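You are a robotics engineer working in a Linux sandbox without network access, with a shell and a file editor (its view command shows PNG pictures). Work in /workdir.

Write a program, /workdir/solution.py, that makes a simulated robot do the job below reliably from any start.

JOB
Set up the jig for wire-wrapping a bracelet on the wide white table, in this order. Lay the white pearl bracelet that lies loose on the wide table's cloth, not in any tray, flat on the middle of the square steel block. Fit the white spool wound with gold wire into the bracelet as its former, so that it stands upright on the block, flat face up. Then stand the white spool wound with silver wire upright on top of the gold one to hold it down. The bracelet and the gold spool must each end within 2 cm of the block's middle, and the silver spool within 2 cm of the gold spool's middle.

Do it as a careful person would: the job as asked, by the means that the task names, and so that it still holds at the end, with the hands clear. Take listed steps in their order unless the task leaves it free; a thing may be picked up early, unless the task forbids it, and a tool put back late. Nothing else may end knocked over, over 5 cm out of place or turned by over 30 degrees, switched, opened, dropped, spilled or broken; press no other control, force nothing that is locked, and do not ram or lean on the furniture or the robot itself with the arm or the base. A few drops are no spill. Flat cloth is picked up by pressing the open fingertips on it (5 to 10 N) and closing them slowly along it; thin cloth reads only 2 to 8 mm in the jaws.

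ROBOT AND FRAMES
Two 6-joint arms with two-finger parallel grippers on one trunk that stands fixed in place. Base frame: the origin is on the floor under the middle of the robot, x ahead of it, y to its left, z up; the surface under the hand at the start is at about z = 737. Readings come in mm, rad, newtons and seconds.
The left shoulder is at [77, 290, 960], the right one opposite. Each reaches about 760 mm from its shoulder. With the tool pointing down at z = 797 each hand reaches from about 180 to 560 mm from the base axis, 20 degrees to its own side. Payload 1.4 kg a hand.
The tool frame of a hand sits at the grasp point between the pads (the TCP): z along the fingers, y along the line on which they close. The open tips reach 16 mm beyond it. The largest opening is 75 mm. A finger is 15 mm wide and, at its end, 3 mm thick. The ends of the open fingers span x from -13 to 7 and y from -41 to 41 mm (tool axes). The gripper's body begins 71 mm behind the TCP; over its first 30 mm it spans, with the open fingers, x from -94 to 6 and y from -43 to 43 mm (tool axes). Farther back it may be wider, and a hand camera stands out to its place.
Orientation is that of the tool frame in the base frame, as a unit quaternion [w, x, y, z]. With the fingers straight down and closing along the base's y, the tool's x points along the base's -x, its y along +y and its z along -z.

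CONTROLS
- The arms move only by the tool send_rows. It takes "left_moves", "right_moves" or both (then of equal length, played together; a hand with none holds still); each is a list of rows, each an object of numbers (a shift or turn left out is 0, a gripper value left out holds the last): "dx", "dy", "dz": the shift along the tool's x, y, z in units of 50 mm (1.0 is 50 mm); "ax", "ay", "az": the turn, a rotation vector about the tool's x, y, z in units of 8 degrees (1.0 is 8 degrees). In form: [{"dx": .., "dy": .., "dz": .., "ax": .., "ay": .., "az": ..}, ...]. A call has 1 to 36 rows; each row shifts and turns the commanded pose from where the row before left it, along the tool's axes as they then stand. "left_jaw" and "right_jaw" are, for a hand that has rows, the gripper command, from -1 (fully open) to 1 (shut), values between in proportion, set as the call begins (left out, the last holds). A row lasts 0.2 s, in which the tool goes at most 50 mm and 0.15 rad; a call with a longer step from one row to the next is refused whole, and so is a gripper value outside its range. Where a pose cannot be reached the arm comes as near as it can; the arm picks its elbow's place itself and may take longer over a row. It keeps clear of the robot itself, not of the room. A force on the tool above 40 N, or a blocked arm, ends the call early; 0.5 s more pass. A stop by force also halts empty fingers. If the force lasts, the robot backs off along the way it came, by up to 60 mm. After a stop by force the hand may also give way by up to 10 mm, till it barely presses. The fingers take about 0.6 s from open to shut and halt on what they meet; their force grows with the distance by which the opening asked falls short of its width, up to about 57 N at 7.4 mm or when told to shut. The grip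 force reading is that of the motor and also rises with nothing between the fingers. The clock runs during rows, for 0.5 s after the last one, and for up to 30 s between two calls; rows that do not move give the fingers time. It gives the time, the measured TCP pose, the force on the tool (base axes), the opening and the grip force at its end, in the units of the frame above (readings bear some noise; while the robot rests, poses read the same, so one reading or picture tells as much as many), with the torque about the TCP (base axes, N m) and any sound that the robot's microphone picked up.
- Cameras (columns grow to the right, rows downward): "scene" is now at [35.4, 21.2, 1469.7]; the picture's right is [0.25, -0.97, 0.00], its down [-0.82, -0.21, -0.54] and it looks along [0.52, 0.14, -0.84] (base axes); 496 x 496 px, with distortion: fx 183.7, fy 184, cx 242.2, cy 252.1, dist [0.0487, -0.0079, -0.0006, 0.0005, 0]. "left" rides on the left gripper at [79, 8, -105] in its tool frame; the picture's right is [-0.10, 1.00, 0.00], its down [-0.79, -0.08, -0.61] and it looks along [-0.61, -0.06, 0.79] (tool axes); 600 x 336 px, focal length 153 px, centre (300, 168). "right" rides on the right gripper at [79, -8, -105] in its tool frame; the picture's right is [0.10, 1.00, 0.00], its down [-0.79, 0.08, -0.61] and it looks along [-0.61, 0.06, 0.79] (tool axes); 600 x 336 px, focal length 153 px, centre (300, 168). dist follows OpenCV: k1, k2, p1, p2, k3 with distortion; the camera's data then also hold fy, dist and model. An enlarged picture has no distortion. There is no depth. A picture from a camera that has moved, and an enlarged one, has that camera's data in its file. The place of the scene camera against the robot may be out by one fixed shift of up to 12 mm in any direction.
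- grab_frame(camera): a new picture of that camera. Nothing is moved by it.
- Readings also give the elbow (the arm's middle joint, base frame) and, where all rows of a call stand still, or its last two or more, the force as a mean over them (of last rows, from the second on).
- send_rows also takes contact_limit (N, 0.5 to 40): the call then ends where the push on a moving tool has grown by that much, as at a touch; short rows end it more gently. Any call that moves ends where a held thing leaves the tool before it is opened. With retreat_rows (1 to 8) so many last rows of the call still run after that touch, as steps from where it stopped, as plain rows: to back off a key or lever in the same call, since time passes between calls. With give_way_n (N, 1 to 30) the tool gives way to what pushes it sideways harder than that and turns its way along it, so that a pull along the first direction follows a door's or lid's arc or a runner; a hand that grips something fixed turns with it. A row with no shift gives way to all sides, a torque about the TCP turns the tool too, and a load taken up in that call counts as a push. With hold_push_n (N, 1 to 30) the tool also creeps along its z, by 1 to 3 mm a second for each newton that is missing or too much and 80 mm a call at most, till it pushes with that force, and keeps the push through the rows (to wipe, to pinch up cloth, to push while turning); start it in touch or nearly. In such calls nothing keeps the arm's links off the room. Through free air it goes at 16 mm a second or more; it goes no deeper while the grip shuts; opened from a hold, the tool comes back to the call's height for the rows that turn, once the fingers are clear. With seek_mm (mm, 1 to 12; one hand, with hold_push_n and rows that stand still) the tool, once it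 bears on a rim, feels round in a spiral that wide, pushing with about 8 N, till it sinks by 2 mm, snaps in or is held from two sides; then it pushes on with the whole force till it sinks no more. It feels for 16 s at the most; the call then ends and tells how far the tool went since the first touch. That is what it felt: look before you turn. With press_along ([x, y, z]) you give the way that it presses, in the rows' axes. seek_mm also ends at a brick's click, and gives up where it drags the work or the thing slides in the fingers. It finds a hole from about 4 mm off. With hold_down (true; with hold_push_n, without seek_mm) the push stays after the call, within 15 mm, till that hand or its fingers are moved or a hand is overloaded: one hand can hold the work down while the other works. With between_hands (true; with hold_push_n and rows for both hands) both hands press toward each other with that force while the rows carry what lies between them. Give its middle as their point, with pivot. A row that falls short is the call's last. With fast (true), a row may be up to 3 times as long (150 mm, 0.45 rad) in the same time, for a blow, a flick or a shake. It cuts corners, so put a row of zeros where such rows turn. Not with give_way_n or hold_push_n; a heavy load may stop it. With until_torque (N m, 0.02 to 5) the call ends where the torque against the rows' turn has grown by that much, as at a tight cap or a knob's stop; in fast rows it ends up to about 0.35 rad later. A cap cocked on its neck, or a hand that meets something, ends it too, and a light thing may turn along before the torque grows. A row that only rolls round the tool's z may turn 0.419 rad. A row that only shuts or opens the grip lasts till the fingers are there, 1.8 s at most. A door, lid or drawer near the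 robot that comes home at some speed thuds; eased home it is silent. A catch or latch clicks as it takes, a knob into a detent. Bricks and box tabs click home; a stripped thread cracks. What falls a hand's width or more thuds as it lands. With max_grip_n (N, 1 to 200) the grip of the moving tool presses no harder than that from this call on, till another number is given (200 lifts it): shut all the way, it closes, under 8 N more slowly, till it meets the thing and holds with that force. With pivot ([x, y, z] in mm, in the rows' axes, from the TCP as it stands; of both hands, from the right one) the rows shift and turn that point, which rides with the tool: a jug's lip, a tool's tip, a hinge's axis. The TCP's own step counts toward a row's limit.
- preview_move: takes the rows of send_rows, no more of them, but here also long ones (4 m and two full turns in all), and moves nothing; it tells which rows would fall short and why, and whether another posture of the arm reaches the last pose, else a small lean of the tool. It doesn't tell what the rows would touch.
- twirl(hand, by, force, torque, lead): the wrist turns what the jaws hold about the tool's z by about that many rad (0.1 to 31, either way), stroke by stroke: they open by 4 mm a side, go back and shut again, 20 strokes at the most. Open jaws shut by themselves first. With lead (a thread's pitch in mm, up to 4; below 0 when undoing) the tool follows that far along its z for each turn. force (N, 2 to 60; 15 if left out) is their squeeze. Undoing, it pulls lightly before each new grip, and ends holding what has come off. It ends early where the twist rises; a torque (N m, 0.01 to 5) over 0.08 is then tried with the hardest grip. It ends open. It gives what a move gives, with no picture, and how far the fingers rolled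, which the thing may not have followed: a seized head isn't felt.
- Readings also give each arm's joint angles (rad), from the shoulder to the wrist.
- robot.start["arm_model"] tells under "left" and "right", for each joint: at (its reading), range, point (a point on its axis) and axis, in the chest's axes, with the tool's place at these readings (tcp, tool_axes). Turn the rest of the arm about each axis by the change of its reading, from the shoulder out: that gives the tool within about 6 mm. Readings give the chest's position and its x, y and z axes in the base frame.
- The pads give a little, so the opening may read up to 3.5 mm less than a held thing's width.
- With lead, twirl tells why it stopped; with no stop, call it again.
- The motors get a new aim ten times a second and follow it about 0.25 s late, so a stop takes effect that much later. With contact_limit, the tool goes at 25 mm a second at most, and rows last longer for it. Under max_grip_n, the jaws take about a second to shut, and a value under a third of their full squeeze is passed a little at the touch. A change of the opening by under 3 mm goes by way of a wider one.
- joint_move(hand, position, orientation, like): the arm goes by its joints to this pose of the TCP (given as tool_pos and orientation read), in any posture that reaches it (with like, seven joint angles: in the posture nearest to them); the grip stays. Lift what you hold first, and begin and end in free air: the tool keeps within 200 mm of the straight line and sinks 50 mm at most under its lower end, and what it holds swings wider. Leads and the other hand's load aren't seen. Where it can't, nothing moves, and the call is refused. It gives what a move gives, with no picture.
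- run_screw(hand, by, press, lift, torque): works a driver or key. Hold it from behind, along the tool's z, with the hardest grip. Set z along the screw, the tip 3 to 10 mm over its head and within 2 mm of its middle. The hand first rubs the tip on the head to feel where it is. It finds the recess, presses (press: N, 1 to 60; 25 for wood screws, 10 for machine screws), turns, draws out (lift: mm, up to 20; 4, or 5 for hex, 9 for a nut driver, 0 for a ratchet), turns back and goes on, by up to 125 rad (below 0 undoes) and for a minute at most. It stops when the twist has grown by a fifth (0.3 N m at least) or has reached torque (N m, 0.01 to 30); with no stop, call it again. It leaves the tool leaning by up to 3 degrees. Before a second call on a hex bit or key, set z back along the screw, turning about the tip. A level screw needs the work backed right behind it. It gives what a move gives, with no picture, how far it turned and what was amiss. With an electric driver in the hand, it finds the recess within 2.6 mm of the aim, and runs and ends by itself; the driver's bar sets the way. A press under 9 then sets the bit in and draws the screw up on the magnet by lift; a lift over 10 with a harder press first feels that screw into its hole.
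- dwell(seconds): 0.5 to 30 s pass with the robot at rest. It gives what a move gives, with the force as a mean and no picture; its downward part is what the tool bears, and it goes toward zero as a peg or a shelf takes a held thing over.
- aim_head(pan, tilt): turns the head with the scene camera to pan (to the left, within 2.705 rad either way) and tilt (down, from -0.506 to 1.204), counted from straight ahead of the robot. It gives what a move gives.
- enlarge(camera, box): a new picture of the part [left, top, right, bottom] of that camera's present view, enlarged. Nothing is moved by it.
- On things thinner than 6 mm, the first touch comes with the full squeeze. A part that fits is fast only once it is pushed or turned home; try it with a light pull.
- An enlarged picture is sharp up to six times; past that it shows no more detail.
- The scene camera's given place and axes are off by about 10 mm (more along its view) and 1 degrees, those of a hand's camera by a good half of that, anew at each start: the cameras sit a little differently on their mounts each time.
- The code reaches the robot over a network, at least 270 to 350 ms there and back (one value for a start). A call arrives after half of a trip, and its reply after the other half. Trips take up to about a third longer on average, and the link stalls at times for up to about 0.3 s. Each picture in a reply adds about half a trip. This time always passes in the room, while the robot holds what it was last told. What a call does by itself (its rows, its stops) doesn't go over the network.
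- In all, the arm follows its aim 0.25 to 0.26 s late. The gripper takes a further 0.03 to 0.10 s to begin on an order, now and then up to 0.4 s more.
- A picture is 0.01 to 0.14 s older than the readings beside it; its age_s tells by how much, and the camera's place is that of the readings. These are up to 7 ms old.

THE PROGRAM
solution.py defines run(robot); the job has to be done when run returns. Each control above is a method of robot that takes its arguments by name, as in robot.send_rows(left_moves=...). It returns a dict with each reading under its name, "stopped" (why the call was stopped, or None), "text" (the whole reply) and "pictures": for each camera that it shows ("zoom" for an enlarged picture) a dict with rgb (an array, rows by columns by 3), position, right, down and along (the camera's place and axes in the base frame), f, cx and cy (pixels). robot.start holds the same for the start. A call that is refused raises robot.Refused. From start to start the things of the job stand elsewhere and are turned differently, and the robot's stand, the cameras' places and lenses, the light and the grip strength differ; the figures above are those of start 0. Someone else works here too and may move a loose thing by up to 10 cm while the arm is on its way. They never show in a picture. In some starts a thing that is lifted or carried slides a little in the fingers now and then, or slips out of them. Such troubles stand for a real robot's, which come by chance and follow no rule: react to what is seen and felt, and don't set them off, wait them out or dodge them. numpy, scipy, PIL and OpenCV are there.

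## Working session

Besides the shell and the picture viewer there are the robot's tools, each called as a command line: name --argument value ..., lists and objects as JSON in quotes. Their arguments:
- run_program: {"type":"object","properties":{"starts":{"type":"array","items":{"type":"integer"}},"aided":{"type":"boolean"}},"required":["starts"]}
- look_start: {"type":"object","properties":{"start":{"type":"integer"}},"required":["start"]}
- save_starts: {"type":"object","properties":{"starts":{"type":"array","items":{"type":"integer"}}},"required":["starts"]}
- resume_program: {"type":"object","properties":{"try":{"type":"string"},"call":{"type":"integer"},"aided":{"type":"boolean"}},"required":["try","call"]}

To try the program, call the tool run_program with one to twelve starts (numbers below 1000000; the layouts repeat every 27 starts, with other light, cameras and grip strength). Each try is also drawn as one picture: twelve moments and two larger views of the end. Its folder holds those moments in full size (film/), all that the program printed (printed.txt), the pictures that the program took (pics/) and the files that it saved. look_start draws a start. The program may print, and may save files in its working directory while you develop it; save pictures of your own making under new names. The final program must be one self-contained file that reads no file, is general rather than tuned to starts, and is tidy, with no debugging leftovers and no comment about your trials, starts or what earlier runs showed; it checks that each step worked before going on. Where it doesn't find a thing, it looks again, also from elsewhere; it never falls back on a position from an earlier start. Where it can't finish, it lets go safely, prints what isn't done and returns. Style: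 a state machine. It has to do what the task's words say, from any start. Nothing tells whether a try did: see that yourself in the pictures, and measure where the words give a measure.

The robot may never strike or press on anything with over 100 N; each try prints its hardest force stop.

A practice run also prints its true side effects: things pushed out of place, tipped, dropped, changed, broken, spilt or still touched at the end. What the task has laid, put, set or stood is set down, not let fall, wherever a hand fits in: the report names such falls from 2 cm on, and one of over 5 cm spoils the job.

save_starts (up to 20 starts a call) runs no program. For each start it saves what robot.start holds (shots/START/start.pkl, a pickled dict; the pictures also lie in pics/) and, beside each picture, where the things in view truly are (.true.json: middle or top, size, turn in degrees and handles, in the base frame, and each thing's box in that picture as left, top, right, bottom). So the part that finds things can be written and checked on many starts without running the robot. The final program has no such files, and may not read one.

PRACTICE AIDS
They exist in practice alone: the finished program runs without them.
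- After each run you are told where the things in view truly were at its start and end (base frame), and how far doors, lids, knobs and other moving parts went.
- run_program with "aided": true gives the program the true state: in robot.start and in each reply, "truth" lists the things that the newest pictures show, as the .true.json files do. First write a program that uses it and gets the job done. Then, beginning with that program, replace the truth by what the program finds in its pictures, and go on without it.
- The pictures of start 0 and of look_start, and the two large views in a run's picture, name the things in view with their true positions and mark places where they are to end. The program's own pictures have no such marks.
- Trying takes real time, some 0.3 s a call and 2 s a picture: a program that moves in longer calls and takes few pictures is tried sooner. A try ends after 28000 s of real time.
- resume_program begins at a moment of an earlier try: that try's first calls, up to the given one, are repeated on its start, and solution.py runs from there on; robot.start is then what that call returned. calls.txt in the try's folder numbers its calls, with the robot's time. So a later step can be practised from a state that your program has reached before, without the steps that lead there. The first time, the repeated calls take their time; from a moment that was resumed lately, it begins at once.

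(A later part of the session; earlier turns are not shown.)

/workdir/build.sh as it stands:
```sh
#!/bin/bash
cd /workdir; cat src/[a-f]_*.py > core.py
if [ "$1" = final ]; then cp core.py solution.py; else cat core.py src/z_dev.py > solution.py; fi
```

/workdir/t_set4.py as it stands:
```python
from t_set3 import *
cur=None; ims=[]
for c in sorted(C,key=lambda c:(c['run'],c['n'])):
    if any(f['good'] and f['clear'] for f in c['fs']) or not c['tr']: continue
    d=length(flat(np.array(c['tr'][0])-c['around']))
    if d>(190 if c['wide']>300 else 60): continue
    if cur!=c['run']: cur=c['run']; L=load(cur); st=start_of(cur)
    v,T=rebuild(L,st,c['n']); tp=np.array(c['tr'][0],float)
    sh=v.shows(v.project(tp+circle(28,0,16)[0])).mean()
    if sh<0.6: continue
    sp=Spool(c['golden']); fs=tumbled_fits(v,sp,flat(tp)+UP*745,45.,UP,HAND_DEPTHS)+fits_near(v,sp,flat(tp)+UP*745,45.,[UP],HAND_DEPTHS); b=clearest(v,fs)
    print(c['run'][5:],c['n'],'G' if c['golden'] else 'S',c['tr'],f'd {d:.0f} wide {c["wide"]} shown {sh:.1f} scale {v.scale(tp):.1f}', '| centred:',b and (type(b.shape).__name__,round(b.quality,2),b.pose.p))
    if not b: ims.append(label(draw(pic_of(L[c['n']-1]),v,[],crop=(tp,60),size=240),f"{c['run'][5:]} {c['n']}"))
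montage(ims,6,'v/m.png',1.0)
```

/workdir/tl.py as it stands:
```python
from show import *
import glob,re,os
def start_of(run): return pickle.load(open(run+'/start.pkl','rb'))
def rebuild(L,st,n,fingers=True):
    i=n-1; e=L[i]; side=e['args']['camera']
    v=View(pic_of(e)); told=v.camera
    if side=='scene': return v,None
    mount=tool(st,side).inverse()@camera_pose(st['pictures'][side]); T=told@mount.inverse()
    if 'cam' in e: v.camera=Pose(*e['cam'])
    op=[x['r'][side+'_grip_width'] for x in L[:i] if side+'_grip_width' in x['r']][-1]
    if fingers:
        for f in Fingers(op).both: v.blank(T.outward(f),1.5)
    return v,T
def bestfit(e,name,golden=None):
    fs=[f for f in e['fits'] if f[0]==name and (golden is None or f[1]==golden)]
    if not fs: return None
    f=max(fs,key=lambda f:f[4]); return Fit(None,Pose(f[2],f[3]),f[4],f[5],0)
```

```bash
cd /workdir && sleep 60; pgrep -f t_set2; python3 t_set3.py 2>&1 | cut -c1-220; python3 t_set4.py 2>&1 | cut -c1-200
```

```text
8619
now {'good': 84, 'bad': 5, 'none': 78}
noA {'good': 84, 'bad': 5, 'none': 78}
strictA {'good': 84, 'bad': 4, 'none': 79}
noA seen {'good': 84, 'bad': 4, 'none': 79}
A seen {'good': 84, 'bad': 5, 'none': 78}
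strictA seen {'good': 84, 'bad': 3, 'none': 80}
    030_start0 427 S 180 bad TF q0.40 w0.29 s1.00 low16 r0/46/0 lean90 d145 | true None
    030_start22 415 S 180 bad TO q0.48 w0.29 s1.00 low11 r46/46/46 lean68 d131 | true None
    030_start22 804 S 180 bad US q0.43 w0.28 s1.00 low32 r46/46/46 lean4 d166 | true None
    030_start22 830 S 180 bad TS q0.35 w0.22 s1.00 low13 r20/20/0 lean68 d224 | true None
noA seen rest2 {'good': 84, 'bad': 4, 'none': 79}
028_start0 148 G ([532.0, -83.0, 758.0], 180) d 56 wide 540 shown 1.0 scale 0.8 | centred: None
028_start2 190 G ([480.0, 172.0, 776.0], 113) d 134 wide 475 shown 1.0 scale 1.3 | centred: ('Spool', np.float64(0.45), array([490. , 175.6, 768.1]))
028_start2 249 G ([311.0, -2.0, 758.0], 180) d 144 wide 464 shown 1.0 scale 1.1 | centred: ('OverturnedSpool', np.float64(0.45), array([303.8,  -2.3, 734.6]))
028_start22 195 G ([380.0, -92.0, 773.0], 90) d 116 wide 473 shown 1.0 scale 1.5 | centred: ('FallenSpool', np.float64(0.38), array([382.6, -94.7, 739.7]))
028_start22 208 G ([380.0, -92.0, 773.0], 90) d 37 wide 196 shown 1.0 scale 2.8 | centred: ('FallenSpool', np.float64(0.45), array([ 372.7, -107. ,  750.2]))
028_start22 250 G ([380.0, -92.0, 773.0], 90) d 77 wide 490 shown 1.0 scale 1.1 | centred: None
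028_start39 180 G ([542.0, 41.0, 770.0], 31) d 59 wide 232 shown 1.0 scale 2.5 | centred: None
028_start39 221 G ([528.0, -39.0, 773.0], 90) d 22 wide 218 shown 1.0 scale 2.2 | centred: None
028_start39 223 G ([528.0, -39.0, 773.0], 90) d 45 wide 540 shown 1.0 scale 0.9 | centred: None
028_start4 192 G ([430.0, 64.0, 758.0], 180) d 107 wide 468 shown 1.0 scale 0.7 | centred: None
029_start0 222 G ([501.0, -65.0, 773.0], 90) d 156 wide 490 shown 0.9 scale 0.9 | centred: ('FallenSpool', np.float64(0.57), array([500.2, -64. , 736.6]))
029_start4 138 G ([391.0, 46.0, 773.0], 90) d 139 wide 532 shown 1.0 scale 1.3 | centred: ('FallenSpool', np.float64(0.42), array([387.4,  48. , 740.7]))
029_start6 107 G ([562.0, 34.0, 773.0], 90) d 109 wide 540 shown 0.8 scale 1.7 | centred: ('FallenSpool', np.float64(0.56), array([565.3,  36.7, 745.1]))
030_start0 427 S ([538.0, -103.0, 758.0], 180) d 139 wide 493 shown 0.7 scale 0.7 | centred: ('Spool', np.float64(0.41), array([ 537. , -101.6,  732.2]))
030_start2 447 S ([452.0, 54.0, 792.0], 38) d 44 wide 184 shown 1.0 scale 2.8 | centred: None
030_start2 449 S ([452.0, 54.0, 792.0], 38) d 43 wide 456 shown 1.0 scale 1.1 | centred: None
030_start22 116 G ([393.0, -94.0, 773.0], 90) d 102 wide 506 shown 1.0 scale 1.5 | centred: ('FallenSpool', np.float64(0.43), array([395.7, -96.1, 739.9]))
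030_start22 129 G ([393.0, -94.0, 773.0], 90) d 38 wide 196 shown 1.0 scale 2.8 | centred: None
030_start22 131 G ([393.0, -94.0, 773.0], 90) d 97 wide 499 shown 1.0 scale 1.1 | centred: None
030_start22 415 S ([454.0, 111.0, 758.0], 180) d 120 wide 483 shown 1.0 scale 1.2 | centred: ('OverturnedSpool', np.float64(0.4), array([450.9, 100.7, 737.7]))
030_start22 432 S ([454.0, 111.0, 758.0], 180) d 118 wide 540 shown 1.0 scale 1.1 | centred: None
030_start22 452 S ([454.0, 111.0, 758.0], 180) d 121 wide 358 shown 1.0 scale 0.7 | centred: ('OverturnedSpool', np.float64(0.39), array([440.8, 105.6, 753.6]))
030_start22 466 S ([454.0, 111.0, 758.0], 180) d 121 wide 362 shown 1.0 scale 0.7 | centred: ('OverturnedSpool', np.float64(0.39), array([439.9, 102.8, 756.3]))
030_start22 487 S ([454.0, 111.0, 758.0], 180) d 118 wide 374 shown 0.8 scale 0.7 | centred: ('Spool', np.float64(0.34), array([448.4, 118.3, 740.7]))
030_start22 782 S ([431.0, 159.0, 758.0], 180) d 173 wide 540 shown 0.6 scale 1.4 | centred: None
030_start22 795 S ([431.0, 159.0, 758.0], 180) d 170 wide 388 shown 1.0 scale 0.7 | centred: ('OverturnedSpool', np.float64(0.38), array([431.9, 146. , 738.5]))
030_start22 804 S ([431.0, 159.0, 758.0], 180) d 169 wide 352 shown 1.0 scale 1.4 | centred: ('OverturnedSpool', np.float64(0.37), array([428.2, 151.9, 745. ]))
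```

```bash
cd /workdir && pkill -f t_set2; ./build.sh && cp -r src bak/src_032 && python3 -c "import solution" && tail -n 3 solution.py | cut -c1-100
```

```text
        d = t[1] - 13 * unit(UP + flat(lean)) - t[0] + 4 * UP
        txt += f" | T {-d @ inward:.1f} {d @ side:.1f} {d[2]:.0f} tilt {t[2]} {t[3]} rel {t[4]:.0f} 
    _say(txt)
```

run_program --starts '[39,51,52,53,54,55,56,57,58,59,61,62]'

```text
start 39: the program ran to its end; ended at 253 s after 200 calls; force stops 0; side effects: none; picture: runs/032_start39/film.png
truly, at the start (base frame, mm): pearl bracelet middle [573.0, -140.0, 749.0], turned -165.0 degrees; steel bench block middle [474.0, 27.0, 755.0], turned 30.0 degrees; wire spool middle [631.0, 14.0, 758.0], turned -49.0 degrees; wire spool middle [470.0, 159.0, 758.0], turned 8.0 degrees; resin bottle cap middle [557.0, -635.0, 806.0], turned -17.0 degrees; small resin bottle middle [557.0, -635.0, 770.0], turned -17.0 degrees; necklace cord middle [511.0, -706.0, 746.0]; silicone mat middle [550.0, -360.0, 746.0], turned -1.0 degrees; gingham napkin middle [550.0, -360.0, 745.0], its own corners [[424.0, -507.0, 745.0], [669.0, -513.0, 745.0], [676.0, -213.0, 745.0], [431.0, -207.0, 745.0]], 100% lying open; ultraviolet torch middle [614.0, -687.0, 790.0], turned 48.0 degrees; silicone mat middle [560.0, 361.0, 746.0], turned 7.0 degrees; lemon napkin middle [560.0, 361.0, 745.0], its own corners [[434.0, 214.0, 745.0], [679.0, 208.0, 745.0], [686.0, 508.0, 745.0], [441.0, 514.0, 745.0]], 100% lying open
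truly, at the end (base frame, mm): pearl bracelet middle [471.0, 24.0, 769.0], turned -144.0 degrees; steel bench block middle [474.0, 27.0, 755.0], turned 30.0 degrees; wire spool middle [471.0, 24.0, 778.0], turned -67.0 degrees; wire spool middle [468.0, 24.0, 804.0], turned -8.0 degrees; silicone mat middle [550.0, -360.0, 746.0], turned -1.0 degrees; gingham napkin middle [550.0, -360.0, 745.0], its own corners [[424.0, -507.0, 745.0], [669.0, -513.0, 745.0], [676.0, -213.0, 745.0], [431.0, -207.0, 745.0]], 100% lying open; silicone mat middle [560.0, 361.0, 746.0], turned 7.0 degrees; lemon napkin middle [560.0, 361.0, 745.0], its own corners [[434.0, 214.0, 745.0], [679.0, 208.0, 745.0], [686.0, 508.0, 745.0], [441.0, 514.0, 745.0]], 100% lying open; resin bottle cap middle [557.0, -635.0, 806.0], turned -17.0 degrees; small resin bottle middle [557.0, -635.0, 770.0], turned -17.0 degrees; necklace cord middle [511.0, -706.0, 746.0]
truly, parts that move: ultraviolet torch button slides from 0 (shut) to 2 (open) mm: -0 at the start, -0 to -0 on the way, -0 at the end
The jig is set up.

start 51: the program ran to its end; ended at 324 s after 234 calls; force stops 0; side effects: none; picture: runs/032_start51/film.png
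truly, at the start (base frame, mm): pearl bracelet middle [444.0, -148.0, 749.0], turned -81.0 degrees; steel bench block middle [566.0, -107.0, 755.0], turned -104.0 degrees; wire spool middle [605.0, 45.0, 758.0], turned 96.0 degrees; wire spool middle [503.0, 116.0, 758.0], turned 91.0 degrees; resin bottle cap middle [507.0, -635.0, 806.0], turned -17.0 degrees; silicone mat middle [500.0, -360.0, 746.0], turned -1.0 degrees; gingham napkin middle [500.0, -360.0, 745.0], its own corners [[374.0, -507.0, 745.0], [619.0, -513.0, 745.0], [626.0, -213.0, 745.0], [381.0, -207.0, 745.0]], 100% lying open; small resin bottle middle [507.0, -635.0, 770.0], turned -17.0 degrees; silicone mat middle [510.0, 361.0, 746.0], turned 7.0 degrees; lemon napkin middle [510.0, 361.0, 745.0], its own corners [[384.0, 214.0, 745.0], [629.0, 208.0, 745.0], [636.0, 508.0, 745.0], [391.0, 514.0, 745.0]], 100% lying open; necklace cord middle [461.0, -706.0, 746.0]; ultraviolet torch button middle [564.0, -687.0, 838.0], slid to -0.0 (shut 0.0, open 2.0); ultraviolet torch middle [564.0, -687.0, 790.0], turned 48.0 degrees; stirring stick middle [697.0, 163.0, 746.0], turned 25.0 degrees
truly, at the end (base frame, mm): pearl bracelet middle [560.0, -112.0, 769.0], turned -83.0 degrees; steel bench block middle [566.0, -107.0, 755.0], turned -104.0 degrees; wire spool middle [559.0, -112.0, 778.0], turned 54.0 degrees; wire spool middle [561.0, -113.0, 804.0], turned 68.0 degrees; silicone mat middle [500.0, -360.0, 746.0], turned -1.0 degrees; gingham napkin middle [500.0, -360.0, 745.0], its own corners [[374.0, -507.0, 745.0], [619.0, -513.0, 745.0], [626.0, -213.0, 745.0], [381.0, -207.0, 745.0]], 100% lying open; silicone mat middle [510.0, 361.0, 746.0], turned 7.0 degrees; lemon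 napkin middle [510.0, 361.0, 745.0], its own corners [[384.0, 214.0, 745.0], [629.0, 208.0, 745.0], [636.0, 508.0, 745.0], [391.0, 514.0, 745.0]], 100% lying open; resin bottle cap middle [507.0, -635.0, 806.0], turned -17.0 degrees; small resin bottle middle [507.0, -635.0, 770.0], turned -17.0 degrees; ultraviolet torch button middle [564.0, -687.0, 838.0], slid to -0.0 (shut 0.0, open 2.0); ultraviolet torch button middle [563.0, 692.0, 838.0], slid to -0.0 (shut 0.0, open 2.0); necklace cord middle [461.0, -706.0, 746.0]; ultraviolet torch middle [564.0, -687.0, 790.0], turned 48.0 degrees; ultraviolet torch middle [563.0, 692.0, 790.0], turned 61.0 degrees; stirring stick middle [681.0, -451.0, 746.0], turned 13.0 degrees
truly, parts that move: ultraviolet torch button slides from 0 (shut) to 2 (open) mm: -0 at the start, -0 to -0 on the way, -0 at the end
The jig is set up.

start 52: the program ran to its end; ended at 264 s after 225 calls; force stops 0; side effects: none; picture: runs/032_start52/film.png
truly, at the start (base frame, mm): pearl bracelet middle [609.0, -189.0, 749.0], turned 114.0 degrees; steel bench block middle [457.0, -33.0, 755.0], turned 110.0 degrees; wire spool middle [602.0, 46.0, 758.0], turned 46.0 degrees; wire spool middle [499.0, 104.0, 758.0], turned 150.0 degrees; silicone mat middle [510.0, 311.0, 746.0], turned 7.0 degrees; lemon napkin middle [510.0, 311.0, 745.0], its own corners [[384.0, 164.0, 745.0], [629.0, 158.0, 745.0], [636.0, 458.0, 745.0], [391.0, 464.0, 745.0]], 100% lying open; silicone mat middle [500.0, -410.0, 746.0], turned -1.0 degrees; gingham napkin middle [500.0, -410.0, 745.0], its own corners [[374.0, -557.0, 745.0], [619.0, -563.0, 745.0], [626.0, -263.0, 745.0], [381.0, -257.0, 745.0]], 100% lying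 open; resin bottle cap middle [507.0, -685.0, 806.0], turned -17.0 degrees; small resin bottle middle [507.0, -685.0, 770.0], turned -17.0 degrees; stirring stick middle [697.0, 113.0, 746.0], turned 25.0 degrees; necklace cord middle [461.0, -756.0, 746.0]; ultraviolet torch button middle [564.0, -737.0, 838.0], slid to -0.0 (shut 0.0, open 2.0); stirring stick middle [712.0, 120.0, 746.0], turned 25.0 degrees
truly, at the end (base frame, mm): pearl bracelet middle [455.0, -31.0, 769.0], turned 145.0 degrees; steel bench block middle [457.0, -33.0, 755.0], turned 110.0 degrees; wire spool middle [455.0, -30.0, 778.0], turned 40.0 degrees; wire spool middle [454.0, -31.0, 804.0], turned 135.0 degrees; silicone mat middle [500.0, -410.0, 746.0], turned -1.0 degrees; gingham napkin middle [500.0, -410.0, 745.0], its own corners [[374.0, -557.0, 745.0], [619.0, -563.0, 745.0], [626.0, -263.0, 745.0], [381.0, -257.0, 745.0]], 100% lying open; silicone mat middle [510.0, 311.0, 746.0], turned 7.0 degrees; lemon napkin middle [510.0, 311.0, 745.0], its own corners [[384.0, 164.0, 745.0], [629.0, 158.0, 745.0], [636.0, 458.0, 745.0], [391.0, 464.0, 745.0]], 100% lying open; ultraviolet torch button middle [563.0, 642.0, 838.0], slid to -0.0 (shut 0.0, open 2.0); resin bottle cap middle [507.0, -685.0, 806.0], turned -17.0 degrees; ultraviolet torch middle [563.0, 642.0, 790.0], turned 61.0 degrees; resin bottle cap middle [622.0, 603.0, 806.0], turned 39.0 degrees; small resin bottle middle [507.0, -685.0, 770.0], turned -17.0 degrees; small resin bottle middle [622.0, 603.0, 770.0], turned 39.0 degrees; ultraviolet torch button middle [564.0, -737.0, 838.0], slid to -0.0 (shut 0.0, open 2.0); stirring stick middle [681.0, -501.0, 746.0], turned 13.0 degrees
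truly, parts that move: ultraviolet torch button slides from 0 (shut) to 2 (open) mm: -0 at the start, -0 to -0 on the way, -0 at the end
The jig is set up.

start 53: the program ran to its end; ended at 330 s after 250 calls; force stops 0; side effects: none; picture: runs/032_start53/film.png
truly, at the start (base frame, mm): pearl bracelet middle [419.0, -64.0, 749.0], turned -45.0 degrees; steel bench block middle [545.0, -26.0, 755.0], turned -177.0 degrees; wire spool middle [607.0, 160.0, 758.0], turned -175.0 degrees; wire spool middle [395.0, 59.0, 758.0], turned -80.0 degrees; silicone mat middle [510.0, 361.0, 746.0], turned 7.0 degrees; lemon napkin middle [510.0, 361.0, 745.0], its own corners [[384.0, 214.0, 745.0], [629.0, 208.0, 745.0], [636.0, 508.0, 745.0], [391.0, 514.0, 745.0]], 100% lying open; stirring stick middle [697.0, 163.0, 746.0], turned 25.0 degrees; silicone mat middle [500.0, -360.0, 746.0], turned -1.0 degrees; gingham napkin middle [500.0, -360.0, 745.0], its own corners [[374.0, -507.0, 745.0], [619.0, -513.0, 745.0], [626.0, -213.0, 745.0], [381.0, -207.0, 745.0]], 100% lying open; stirring stick middle [712.0, 170.0, 746.0], turned 25.0 degrees
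truly, at the end (base frame, mm): pearl bracelet middle [546.0, -23.0, 769.0], turned -36.0 degrees; steel bench block middle [545.0, -26.0, 755.0], turned -177.0 degrees; wire spool middle [545.0, -23.0, 778.0], turned 162.0 degrees; wire spool middle [546.0, -25.0, 804.0], turned -96.0 degrees; silicone mat middle [500.0, -360.0, 746.0], turned -1.0 degrees; gingham napkin middle [500.0, -360.0, 745.0], its own corners [[374.0, -507.0, 745.0], [619.0, -513.0, 745.0], [626.0, -213.0, 745.0], [381.0, -207.0, 745.0]], 100% lying open; silicone mat middle [510.0, 361.0, 746.0], turned 7.0 degrees; lemon napkin middle [510.0, 361.0, 745.0], its own corners [[384.0, 214.0, 745.0], [629.0, 208.0, 745.0], [636.0, 508.0, 745.0], [391.0, 514.0, 745.0]], 100% lying open; resin bottle cap middle [507.0, -635.0, 806.0], turned -17.0 degrees; small resin bottle middle [507.0, -635.0, 770.0], turned -17.0 degrees; ultraviolet torch button middle [564.0, -687.0, 838.0], slid to -0.0 (shut 0.0, open 2.0); ultraviolet torch button middle [563.0, 692.0, 838.0], slid to -0.0 (shut 0.0, open 2.0); necklace cord middle [461.0, -706.0, 746.0]; ultraviolet torch middle [564.0, -687.0, 790.0], turned 48.0 degrees; ultraviolet torch middle [563.0, 692.0, 790.0], turned 61.0 degrees; resin bottle cap middle [622.0, 653.0, 806.0], turned 39.0 degrees
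truly, parts that move: ultraviolet torch button slides from 0 (shut) to 2 (open) mm: -0 at the start, -0 to -0 on the way, -0 at the end; jet lighter trigger slides from 0 (shut) to 2 (open) mm: -0 at the start, -0 to -0 on the way, -0 at the end
carry: the steel block is out of reach with this grip
The jig is set up.

start 54: the program ran to its end; ended at 232 s after 182 calls; force stops 0; side effects: none; picture: runs/032_start54/film.png
truly, at the start (base frame, mm): pearl bracelet middle [538.0, -46.0, 749.0], turned 20.0 degrees; steel bench block middle [409.0, -75.0, 755.0], turned 164.0 degrees; wire spool middle [604.0, 93.0, 758.0], turned -98.0 degrees; wire spool middle [364.0, 41.0, 758.0], turned 161.0 degrees; silicone mat middle [510.0, 311.0, 746.0], turned 7.0 degrees; lemon napkin middle [510.0, 311.0, 745.0], its own corners [[384.0, 164.0, 745.0], [629.0, 158.0, 745.0], [636.0, 458.0, 745.0], [391.0, 464.0, 745.0]], 100% lying open; stirring stick middle [697.0, 113.0, 746.0], turned 25.0 degrees; stirring stick middle [712.0, 120.0, 746.0], turned 25.0 degrees; silicone mat middle [500.0, -410.0, 746.0], turned -1.0 degrees; gingham napkin middle [500.0, -410.0, 745.0], its own corners [[374.0, -557.0, 745.0], [619.0, -563.0, 745.0], [626.0, -263.0, 745.0], [381.0, -257.0, 745.0]], 100% lying open
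truly, at the end (base frame, mm): pearl bracelet middle [408.0, -74.0, 769.0], turned 27.0 degrees; steel bench block middle [409.0, -75.0, 755.0], turned 164.0 degrees; wire spool middle [408.0, -73.0, 778.0], turned -135.0 degrees; wire spool middle [405.0, -76.0, 804.0], turned 146.0 degrees; silicone mat middle [500.0, -410.0, 746.0], turned -1.0 degrees; gingham napkin middle [500.0, -410.0, 745.0], its own corners [[374.0, -557.0, 745.0], [619.0, -563.0, 745.0], [626.0, -263.0, 745.0], [381.0, -257.0, 745.0]], 100% lying open; silicone mat middle [510.0, 311.0, 746.0], turned 7.0 degrees; lemon napkin middle [510.0, 311.0, 745.0], its own corners [[384.0, 164.0, 745.0], [629.0, 158.0, 745.0], [636.0, 458.0, 745.0], [391.0, 464.0, 745.0]], 100% lying open; ultraviolet torch button middle [563.0, 642.0, 838.0], slid to -0.0 (shut 0.0, open 2.0); resin bottle cap middle [507.0, -685.0, 806.0], turned -17.0 degrees; ultraviolet torch middle [563.0, 642.0, 790.0], turned 61.0 degrees; small resin bottle middle [507.0, -685.0, 770.0], turned -17.0 degrees; resin bottle cap middle [622.0, 603.0, 806.0], turned 39.0 degrees; small resin bottle middle [622.0, 603.0, 770.0], turned 39.0 degrees; ultraviolet torch button middle [564.0, -737.0, 838.0], slid to -0.0 (shut 0.0, open 2.0); stirring stick middle [681.0, -501.0, 746.0], turned 13.0 degrees
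truly, parts that move: ultraviolet torch button slides from 0 (shut) to 2 (open) mm: -0 at the start, -0 to -0 on the way, -0 at the end
The jig is set up.

start 55: the program ran to its end; ended at 328 s after 236 calls; force stops 1, the hardest at 40 N; side effects: none; picture: runs/032_start55/film.png
truly, at the start (base frame, mm): pearl bracelet middle [545.0, -122.0, 749.0], turned -147.0 degrees; steel bench block middle [590.0, 13.0, 755.0], turned -89.0 degrees; wire spool middle [601.0, 155.0, 758.0], turned 156.0 degrees; wire spool middle [480.0, 147.0, 758.0], turned 19.0 degrees; silicone mat middle [550.0, -360.0, 746.0], turned -1.0 degrees; gingham napkin middle [550.0, -360.0, 745.0], its own corners [[424.0, -507.0, 745.0], [669.0, -513.0, 745.0], [676.0, -213.0, 745.0], [431.0, -207.0, 745.0]], 100% lying open; resin bottle cap middle [557.0, -635.0, 806.0], turned -17.0 degrees; small resin bottle middle [557.0, -635.0, 770.0], turned -17.0 degrees; silicone mat middle [560.0, 361.0, 746.0], turned 7.0 degrees; lemon napkin middle [560.0, 361.0, 745.0], its own corners [[434.0, 214.0, 745.0], [679.0, 208.0, 745.0], [686.0, 508.0, 745.0], [441.0, 514.0, 745.0]], 100% lying open; necklace cord middle [511.0, -706.0, 746.0]
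truly, at the end (base frame, mm): pearl bracelet middle [595.0, 18.0, 769.0], turned -128.0 degrees; steel bench block middle [590.0, 13.0, 755.0], turned -88.0 degrees; wire spool middle [595.0, 18.0, 778.0], turned 128.0 degrees; wire spool middle [598.0, 16.0, 804.0], turned 13.0 degrees; silicone mat middle [550.0, -360.0, 746.0], turned -1.0 degrees; gingham napkin middle [550.0, -360.0, 745.0], its own corners [[424.0, -507.0, 745.0], [669.0, -513.0, 745.0], [676.0, -213.0, 745.0], [431.0, -207.0, 745.0]], 100% lying open; silicone mat middle [560.0, 361.0, 746.0], turned 7.0 degrees; lemon napkin middle [560.0, 361.0, 745.0], its own corners [[434.0, 214.0, 745.0], [679.0, 208.0, 745.0], [686.0, 508.0, 745.0], [441.0, 514.0, 745.0]], 100% lying open; resin bottle cap middle [557.0, -635.0, 806.0], turned -17.0 degrees; small resin bottle middle [557.0, -635.0, 770.0], turned -17.0 degrees; necklace cord middle [511.0, -706.0, 746.0]; ultraviolet torch button middle [613.0, 692.0, 838.0], slid to -0.0 (shut 0.0, open 2.0)
truly, parts that move: ultraviolet torch button slides from 0 (shut) to 2 (open) mm: -0 at the start, -0 to -0 on the way, -0 at the end; jet lighter trigger slides from 0 (shut) to 2 (open) mm: -0 at the start, -0 to -0 on the way, -0 at the end
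grasp: the right arm stopped: stopped in row 1 (right hand): the force on the tool passed its limit at 40 N (the readings are from after the stop); the commanded pose is now the measured one
The jig is set up.

start 56: the program ran to its end; ended at 239 s after 197 calls; force stops 0; side effects: none; picture: runs/032_start56/film.png
truly, at the start (base frame, mm): pearl bracelet middle [547.0, -69.0, 749.0], turned 142.0 degrees; steel bench block middle [435.0, 87.0, 755.0], turned 165.0 degrees; wire spool middle [530.0, 210.0, 758.0], turned 145.0 degrees; wire spool middle [306.0, 92.0, 758.0], turned 74.0 degrees; resin bottle cap middle [457.0, -585.0, 806.0], turned -17.0 degrees; silicone mat middle [450.0, -310.0, 746.0], turned -1.0 degrees; gingham napkin middle [450.0, -310.0, 745.0], its own corners [[324.0, -457.0, 745.0], [569.0, -463.0, 745.0], [576.0, -163.0, 745.0], [331.0, -157.0, 745.0]], 100% lying open; small resin bottle middle [457.0, -585.0, 770.0], turned -17.0 degrees; ultraviolet torch button middle [514.0, -637.0, 838.0], slid to -0.0 (shut 0.0, open 2.0); necklace cord middle [411.0, -656.0, 746.0]; ultraviolet torch middle [514.0, -637.0, 790.0], turned 48.0 degrees; silicone mat middle [460.0, 411.0, 746.0], turned 7.0 degrees; lemon napkin middle [460.0, 411.0, 745.0], its own corners [[334.0, 264.0, 745.0], [579.0, 258.0, 745.0], [586.0, 558.0, 745.0], [341.0, 564.0, 745.0]], 100% lying open; stirring stick middle [631.0, -401.0, 746.0], turned 13.0 degrees; stirring stick middle [647.0, -398.0, 746.0], turned 13.0 degrees; clear tub middle [640.0, -561.0, 770.0], turned 0.0 degrees
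truly, at the end (base frame, mm): pearl bracelet middle [431.0, 90.0, 769.0], turned 168.0 degrees; steel bench block middle [435.0, 87.0, 755.0], turned 165.0 degrees; wire spool middle [431.0, 90.0, 778.0], turned 126.0 degrees; wire spool middle [430.0, 93.0, 804.0], turned 84.0 degrees; silicone mat middle [460.0, 411.0, 746.0], turned 7.0 degrees; lemon napkin middle [460.0, 411.0, 745.0], its own corners [[334.0, 264.0, 745.0], [579.0, 258.0, 745.0], [586.0, 558.0, 745.0], [341.0, 564.0, 745.0]], 100% lying open; silicone mat middle [450.0, -310.0, 746.0], turned -1.0 degrees; gingham napkin middle [450.0, -310.0, 745.0], its own corners [[324.0, -457.0, 745.0], [569.0, -463.0, 745.0], [576.0, -163.0, 745.0], [331.0, -157.0, 745.0]], 100% lying open; resin bottle cap middle [457.0, -585.0, 806.0], turned -17.0 degrees; small resin bottle middle [457.0, -585.0, 770.0], turned -17.0 degrees; ultraviolet torch button middle [514.0, -637.0, 838.0], slid to -0.0 (shut 0.0, open 2.0); ultraviolet torch middle [514.0, -637.0, 790.0], turned 48.0 degrees; necklace cord middle [411.0, -656.0, 746.0]; stirring stick middle [631.0, -401.0, 746.0], turned 13.0 degrees; stirring stick middle [647.0, -398.0, 746.0], turned 13.0 degrees; clear tub middle [640.0, -561.0, 770.0], turned 0.0 degrees
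truly, parts that move: ultraviolet torch button slides from 0 (shut) to 2 (open) mm: -0 at the start, -0 to -0 on the way, -0 at the end
The jig is set up.

start 57: the program ran to its end; ended at 261 s after 192 calls; force stops 0; side effects: none; picture: runs/032_start57/film.png
truly, at the start (base frame, mm): pearl bracelet middle [452.0, -118.0, 749.0], turned -126.0 degrees; steel bench block middle [586.0, 6.0, 755.0], turned 176.0 degrees; wire spool middle [461.0, 125.0, 758.0], turned 70.0 degrees; wire spool middle [411.0, 6.0, 758.0], turned -142.0 degrees; silicone mat middle [460.0, 361.0, 746.0], turned 7.0 degrees; lemon napkin middle [460.0, 361.0, 745.0], its own corners [[334.0, 214.0, 745.0], [579.0, 208.0, 745.0], [586.0, 508.0, 745.0], [341.0, 514.0, 745.0]], 100% lying open; silicone mat middle [450.0, -360.0, 746.0], turned -1.0 degrees; resin bottle cap middle [457.0, -635.0, 806.0], turned -17.0 degrees; gingham napkin middle [450.0, -360.0, 745.0], its own corners [[324.0, -507.0, 745.0], [569.0, -513.0, 745.0], [576.0, -213.0, 745.0], [331.0, -207.0, 745.0]], 100% lying open; small resin bottle middle [457.0, -635.0, 770.0], turned -17.0 degrees; stirring stick middle [647.0, 163.0, 746.0], turned 25.0 degrees; necklace cord middle [411.0, -706.0, 746.0]; stirring stick middle [662.0, 170.0, 746.0], turned 25.0 degrees; ultraviolet torch middle [514.0, -687.0, 790.0], turned 48.0 degrees; stirring stick middle [631.0, -451.0, 746.0], turned 13.0 degrees; stirring stick middle [647.0, -448.0, 746.0], turned 13.0 degrees
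truly, at the end (base frame, mm): pearl bracelet middle [584.0, 10.0, 769.0], turned -114.0 degrees; steel bench block middle [586.0, 6.0, 755.0], turned 177.0 degrees; wire spool middle [584.0, 10.0, 778.0], turned 53.0 degrees; wire spool middle [585.0, 8.0, 804.0], turned -132.0 degrees; silicone mat middle [460.0, 361.0, 746.0], turned 7.0 degrees; lemon napkin middle [460.0, 361.0, 745.0], its own corners [[334.0, 214.0, 745.0], [579.0, 208.0, 745.0], [586.0, 508.0, 745.0], [341.0, 514.0, 745.0]], 100% lying open; silicone mat middle [450.0, -360.0, 746.0], turned -1.0 degrees; gingham napkin middle [450.0, -360.0, 745.0], its own corners [[324.0, -507.0, 745.0], [569.0, -513.0, 745.0], [576.0, -213.0, 745.0], [331.0, -207.0, 745.0]], 100% lying open; resin bottle cap middle [457.0, -635.0, 806.0], turned -17.0 degrees; small resin bottle middle [457.0, -635.0, 770.0], turned -17.0 degrees; ultraviolet torch button middle [514.0, -687.0, 838.0], slid to -0.0 (shut 0.0, open 2.0); ultraviolet torch button middle [513.0, 692.0, 838.0], slid to -0.0 (shut 0.0, open 2.0); stirring stick middle [631.0, -451.0, 746.0], turned 13.0 degrees; resin bottle cap middle [572.0, 653.0, 806.0], turned 39.0 degrees; ultraviolet torch middle [513.0, 692.0, 790.0], turned 61.0 degrees; ultraviolet torch middle [514.0, -687.0, 790.0], turned 48.0 degrees
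truly, parts that move: ultraviolet torch button slides from 0 (shut) to 2 (open) mm: -0 at the start, -0 to -0 on the way, -0 at the end
The jig is set up.

start 58: the program ran to its end; ended at 218 s after 182 calls; force stops 0; side effects: none; picture: runs/032_start58/film.png
truly, at the start (base frame, mm): pearl bracelet middle [552.0, -123.0, 749.0], turned -166.0 degrees; steel bench block middle [383.0, -52.0, 755.0], turned -108.0 degrees; wire spool middle [495.0, 90.0, 758.0], turned -180.0 degrees; wire spool middle [389.0, 101.0, 758.0], turned -164.0 degrees; silicone mat middle [460.0, 311.0, 746.0], turned 7.0 degrees; lemon napkin middle [460.0, 311.0, 745.0], its own corners [[334.0, 164.0, 745.0], [579.0, 158.0, 745.0], [586.0, 458.0, 745.0], [341.0, 464.0, 745.0]], 100% lying open; stirring stick middle [647.0, 113.0, 746.0], turned 25.0 degrees; stirring stick middle [662.0, 120.0, 746.0], turned 25.0 degrees; silicone mat middle [450.0, -410.0, 746.0], turned -1.0 degrees; gingham napkin middle [450.0, -410.0, 745.0], its own corners [[324.0, -557.0, 745.0], [569.0, -563.0, 745.0], [576.0, -263.0, 745.0], [331.0, -257.0, 745.0]], 100% lying open
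truly, at the end (base frame, mm): pearl bracelet middle [383.0, -47.0, 769.0], turned -156.0 degrees; steel bench block middle [383.0, -52.0, 755.0], turned -108.0 degrees; wire spool middle [382.0, -47.0, 778.0], turned 159.0 degrees; wire spool middle [382.0, -47.0, 804.0], turned 175.0 degrees; silicone mat middle [450.0, -410.0, 746.0], turned -1.0 degrees; gingham napkin middle [450.0, -410.0, 745.0], its own corners [[324.0, -557.0, 745.0], [569.0, -563.0, 745.0], [576.0, -263.0, 745.0], [331.0, -257.0, 745.0]], 100% lying open; silicone mat middle [460.0, 311.0, 746.0], turned 7.0 degrees; lemon napkin middle [460.0, 311.0, 745.0], its own corners [[334.0, 164.0, 745.0], [579.0, 158.0, 745.0], [586.0, 458.0, 745.0], [341.0, 464.0, 745.0]], 100% lying open; resin bottle cap middle [572.0, 603.0, 806.0], turned 39.0 degrees; ultraviolet torch middle [513.0, 642.0, 790.0], turned 61.0 degrees; resin bottle cap middle [457.0, -685.0, 806.0], turned -17.0 degrees; small resin bottle middle [572.0, 603.0, 770.0], turned 39.0 degrees; small resin bottle middle [457.0, -685.0, 770.0], turned -17.0 degrees; stirring stick middle [631.0, -501.0, 746.0], turned 13.0 degrees; glass bead middle [647.0, 517.0, 754.0], turned 0.0 degrees; stirring stick middle [647.0, -498.0, 746.0], turned 13.0 degrees
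truly, parts that move: ultraviolet torch button slides from 0 (shut) to 2 (open) mm: -0 at the start, -0 to -0 on the way, -0 at the end
The jig is set up.

start 59: the program ran to its end; ended at 252 s after 201 calls; force stops 0; side effects: none; picture: runs/032_start59/film.png
truly, at the start (base frame, mm): pearl bracelet middle [391.0, 2.0, 749.0], turned 66.0 degrees; steel bench block middle [525.0, 60.0, 755.0], turned -4.0 degrees; wire spool middle [623.0, 51.0, 758.0], turned 77.0 degrees; wire spool middle [406.0, 133.0, 758.0], turned 91.0 degrees; silicone mat middle [510.0, 411.0, 746.0], turned 7.0 degrees; lemon napkin middle [510.0, 411.0, 745.0], its own corners [[384.0, 264.0, 745.0], [629.0, 258.0, 745.0], [636.0, 558.0, 745.0], [391.0, 564.0, 745.0]], 100% lying open; silicone mat middle [500.0, -310.0, 746.0], turned -1.0 degrees; gingham napkin middle [500.0, -310.0, 745.0], its own corners [[374.0, -457.0, 745.0], [619.0, -463.0, 745.0], [626.0, -163.0, 745.0], [381.0, -157.0, 745.0]], 100% lying open; stirring stick middle [697.0, 213.0, 746.0], turned 25.0 degrees; stirring stick middle [712.0, 220.0, 746.0], turned 25.0 degrees
truly, at the end (base frame, mm): pearl bracelet middle [525.0, 61.0, 769.0], turned 67.0 degrees; steel bench block middle [525.0, 60.0, 755.0], turned -4.0 degrees; wire spool middle [524.0, 61.0, 778.0], turned 53.0 degrees; wire spool middle [524.0, 61.0, 804.0], turned 89.0 degrees; silicone mat middle [510.0, 411.0, 746.0], turned 7.0 degrees; lemon napkin middle [510.0, 411.0, 745.0], its own corners [[384.0, 264.0, 745.0], [629.0, 258.0, 745.0], [636.0, 558.0, 745.0], [391.0, 564.0, 745.0]], 100% lying open; silicone mat middle [500.0, -310.0, 746.0], turned -1.0 degrees; gingham napkin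 middle [500.0, -310.0, 745.0], its own corners [[374.0, -457.0, 745.0], [619.0, -463.0, 745.0], [626.0, -163.0, 745.0], [381.0, -157.0, 745.0]], 100% lying open; small resin bottle middle [507.0, -585.0, 770.0], turned -17.0 degrees; necklace cord middle [461.0, -656.0, 746.0]; ultraviolet torch middle [564.0, -637.0, 790.0], turned 48.0 degrees; stirring stick middle [681.0, -401.0, 746.0], turned 13.0 degrees; ultraviolet torch button middle [563.0, 742.0, 838.0], slid to -0.0 (shut 0.0, open 2.0)
truly, parts that move: ultraviolet torch button slides from 0 (shut) to 2 (open) mm: -0 at the start, -0 to -0 on the way, -0 at the end
The jig is set up.

start 61: the program ran to its end; ended at 341 s after 242 calls; force stops 0; side effects: none; picture: runs/032_start61/film.png
truly, at the start (base frame, mm): pearl bracelet middle [462.0, -152.0, 749.0], turned 150.0 degrees; steel bench block middle [611.0, -68.0, 755.0], turned -24.0 degrees; wire spool middle [560.0, 170.0, 758.0], turned -69.0 degrees; wire spool middle [427.0, 121.0, 758.0], turned 39.0 degrees; small resin bottle middle [507.0, -635.0, 770.0], turned -17.0 degrees; necklace cord middle [461.0, -706.0, 746.0]; silicone mat middle [500.0, -360.0, 746.0], turned -1.0 degrees; gingham napkin middle [500.0, -360.0, 745.0], its own corners [[374.0, -507.0, 745.0], [619.0, -513.0, 745.0], [626.0, -213.0, 745.0], [381.0, -207.0, 745.0]], 100% lying open; silicone mat middle [510.0, 361.0, 746.0], turned 7.0 degrees; lemon napkin middle [510.0, 361.0, 745.0], its own corners [[384.0, 214.0, 745.0], [629.0, 208.0, 745.0], [636.0, 508.0, 745.0], [391.0, 514.0, 745.0]], 100% lying open; ultraviolet torch middle [564.0, -687.0, 790.0], turned 48.0 degrees; stirring stick middle [681.0, -451.0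, 746.0], turned 13.0 degrees; clear tub middle [690.0, -611.0, 770.0], turned 0.0 degrees; stirring stick middle [697.0, -448.0, 746.0], turned 13.0 degrees; stirring stick middle [697.0, 163.0, 746.0], turned 25.0 degrees; stirring stick middle [712.0, 170.0, 746.0], turned 25.0 degrees
truly, at the end (base frame, mm): pearl bracelet middle [615.0, -70.0, 769.0], turned 144.0 degrees; steel bench block middle [611.0, -68.0, 755.0], turned -24.0 degrees; wire spool middle [614.0, -70.0, 778.0], turned -110.0 degrees; wire spool middle [616.0, -72.0, 804.0], turned 12.0 degrees; silicone mat middle [500.0, -360.0, 746.0], turned -1.0 degrees; gingham napkin middle [500.0, -360.0, 745.0], its own corners [[374.0, -507.0, 745.0], [619.0, -513.0, 745.0], [626.0, -213.0, 745.0], [381.0, -207.0, 745.0]], 100% lying open; silicone mat middle [510.0, 361.0, 746.0], turned 7.0 degrees; lemon napkin middle [510.0, 361.0, 745.0], its own corners [[384.0, 214.0, 745.0], [629.0, 208.0, 745.0], [636.0, 508.0, 745.0], [391.0, 514.0, 745.0]], 100% lying open; resin bottle cap middle [507.0, -635.0, 806.0], turned -17.0 degrees; small resin bottle middle [507.0, -635.0, 770.0], turned -17.0 degrees; ultraviolet torch button middle [564.0, -687.0, 838.0], slid to -0.0 (shut 0.0, open 2.0); ultraviolet torch button middle [563.0, 692.0, 838.0], slid to -0.0 (shut 0.0, open 2.0); necklace cord middle [461.0, -706.0, 746.0]; ultraviolet torch middle [564.0, -687.0, 790.0], turned 48.0 degrees; ultraviolet torch middle [563.0, 692.0, 790.0], turned 61.0 degrees; resin bottle cap middle [622.0, 653.0, 806.0], turned 39.0 degrees
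truly, parts that move: ultraviolet torch button slides from 0 (shut) to 2 (open) mm: -0 at the start, -0 to -0 on the way, -0 at the end; jet lighter trigger slides from 0 (shut) to 2 (open) mm: -0 at the start, -0 to -0 on the way, -0 at the end
descend: the gold spool is no longer where it was seen
The jig is set up.

start 62: the program ran to its end; ended at 301 s after 232 calls; force stops 0; side effects: none; picture: runs/032_start62/film.png
truly, at the start (base frame, mm): pearl bracelet middle [426.0, -145.0, 749.0], turned 153.0 degrees; steel bench block middle [574.0, -28.0, 755.0], turned 180.0 degrees; wire spool middle [688.0, 52.0, 758.0], turned -130.0 degrees; wire spool middle [407.0, 61.0, 758.0], turned 171.0 degrees; silicone mat middle [510.0, 361.0, 746.0], turned 7.0 degrees; lemon napkin middle [510.0, 361.0, 745.0], its own corners [[384.0, 214.0, 745.0], [629.0, 208.0, 745.0], [636.0, 508.0, 745.0], [391.0, 514.0, 745.0]], 100% lying open; silicone mat middle [500.0, -360.0, 746.0], turned -1.0 degrees; gingham napkin middle [500.0, -360.0, 745.0], its own corners [[374.0, -507.0, 745.0], [619.0, -513.0, 745.0], [626.0, -213.0, 745.0], [381.0, -207.0, 745.0]], 100% lying open; stirring stick middle [697.0, 163.0, 746.0], turned 25.0 degrees; stirring stick middle [712.0, 170.0, 746.0], turned 25.0 degrees
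truly, at the end (base frame, mm): pearl bracelet middle [570.0, -27.0, 769.0], turned 152.0 degrees; steel bench block middle [574.0, -28.0, 755.0], turned 180.0 degrees; wire spool middle [570.0, -26.0, 778.0], turned -133.0 degrees; wire spool middle [568.0, -28.0, 804.0], turned 152.0 degrees; silicone mat middle [500.0, -360.0, 746.0], turned -1.0 degrees; gingham napkin middle [500.0, -360.0, 745.0], its own corners [[374.0, -507.0, 745.0], [619.0, -513.0, 745.0], [626.0, -213.0, 745.0], [381.0, -207.0, 745.0]], 100% lying open; silicone mat middle [510.0, 361.0, 746.0], turned 7.0 degrees; lemon napkin middle [510.0, 361.0, 745.0], its own corners [[384.0, 214.0, 745.0], [629.0, 208.0, 745.0], [636.0, 508.0, 745.0], [391.0, 514.0, 745.0]], 100% lying open; resin bottle cap middle [507.0, -635.0, 806.0], turned -17.0 degrees; small resin bottle middle [507.0, -635.0, 770.0], turned -17.0 degrees; ultraviolet torch button middle [563.0, 692.0, 838.0], slid to -0.0 (shut 0.0, open 2.0); necklace cord middle [461.0, -706.0, 746.0]; ultraviolet torch middle [564.0, -687.0, 790.0], turned 48.0 degrees; ultraviolet torch middle [563.0, 692.0, 790.0], turned 61.0 degrees; resin bottle cap middle [622.0, 653.0, 806.0], turned 39.0 degrees; stirring stick middle [681.0, -451.0, 746.0], turned 13.0 degrees
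truly, parts that move: ultraviolet torch button slides from 0 (shut) to 2 (open) mm: -0 at the start, -0 to -0 on the way, -0 at the end; jet lighter trigger slides from 0 (shut) to 2 (open) mm: -0 at the start, -0 to -0 on the way, -0 at the end
lift: the left arm stopped: stopped in row 6 (left hand): the held thing left the tool; the commanded pose is now the measured one
The jig is set up.
```

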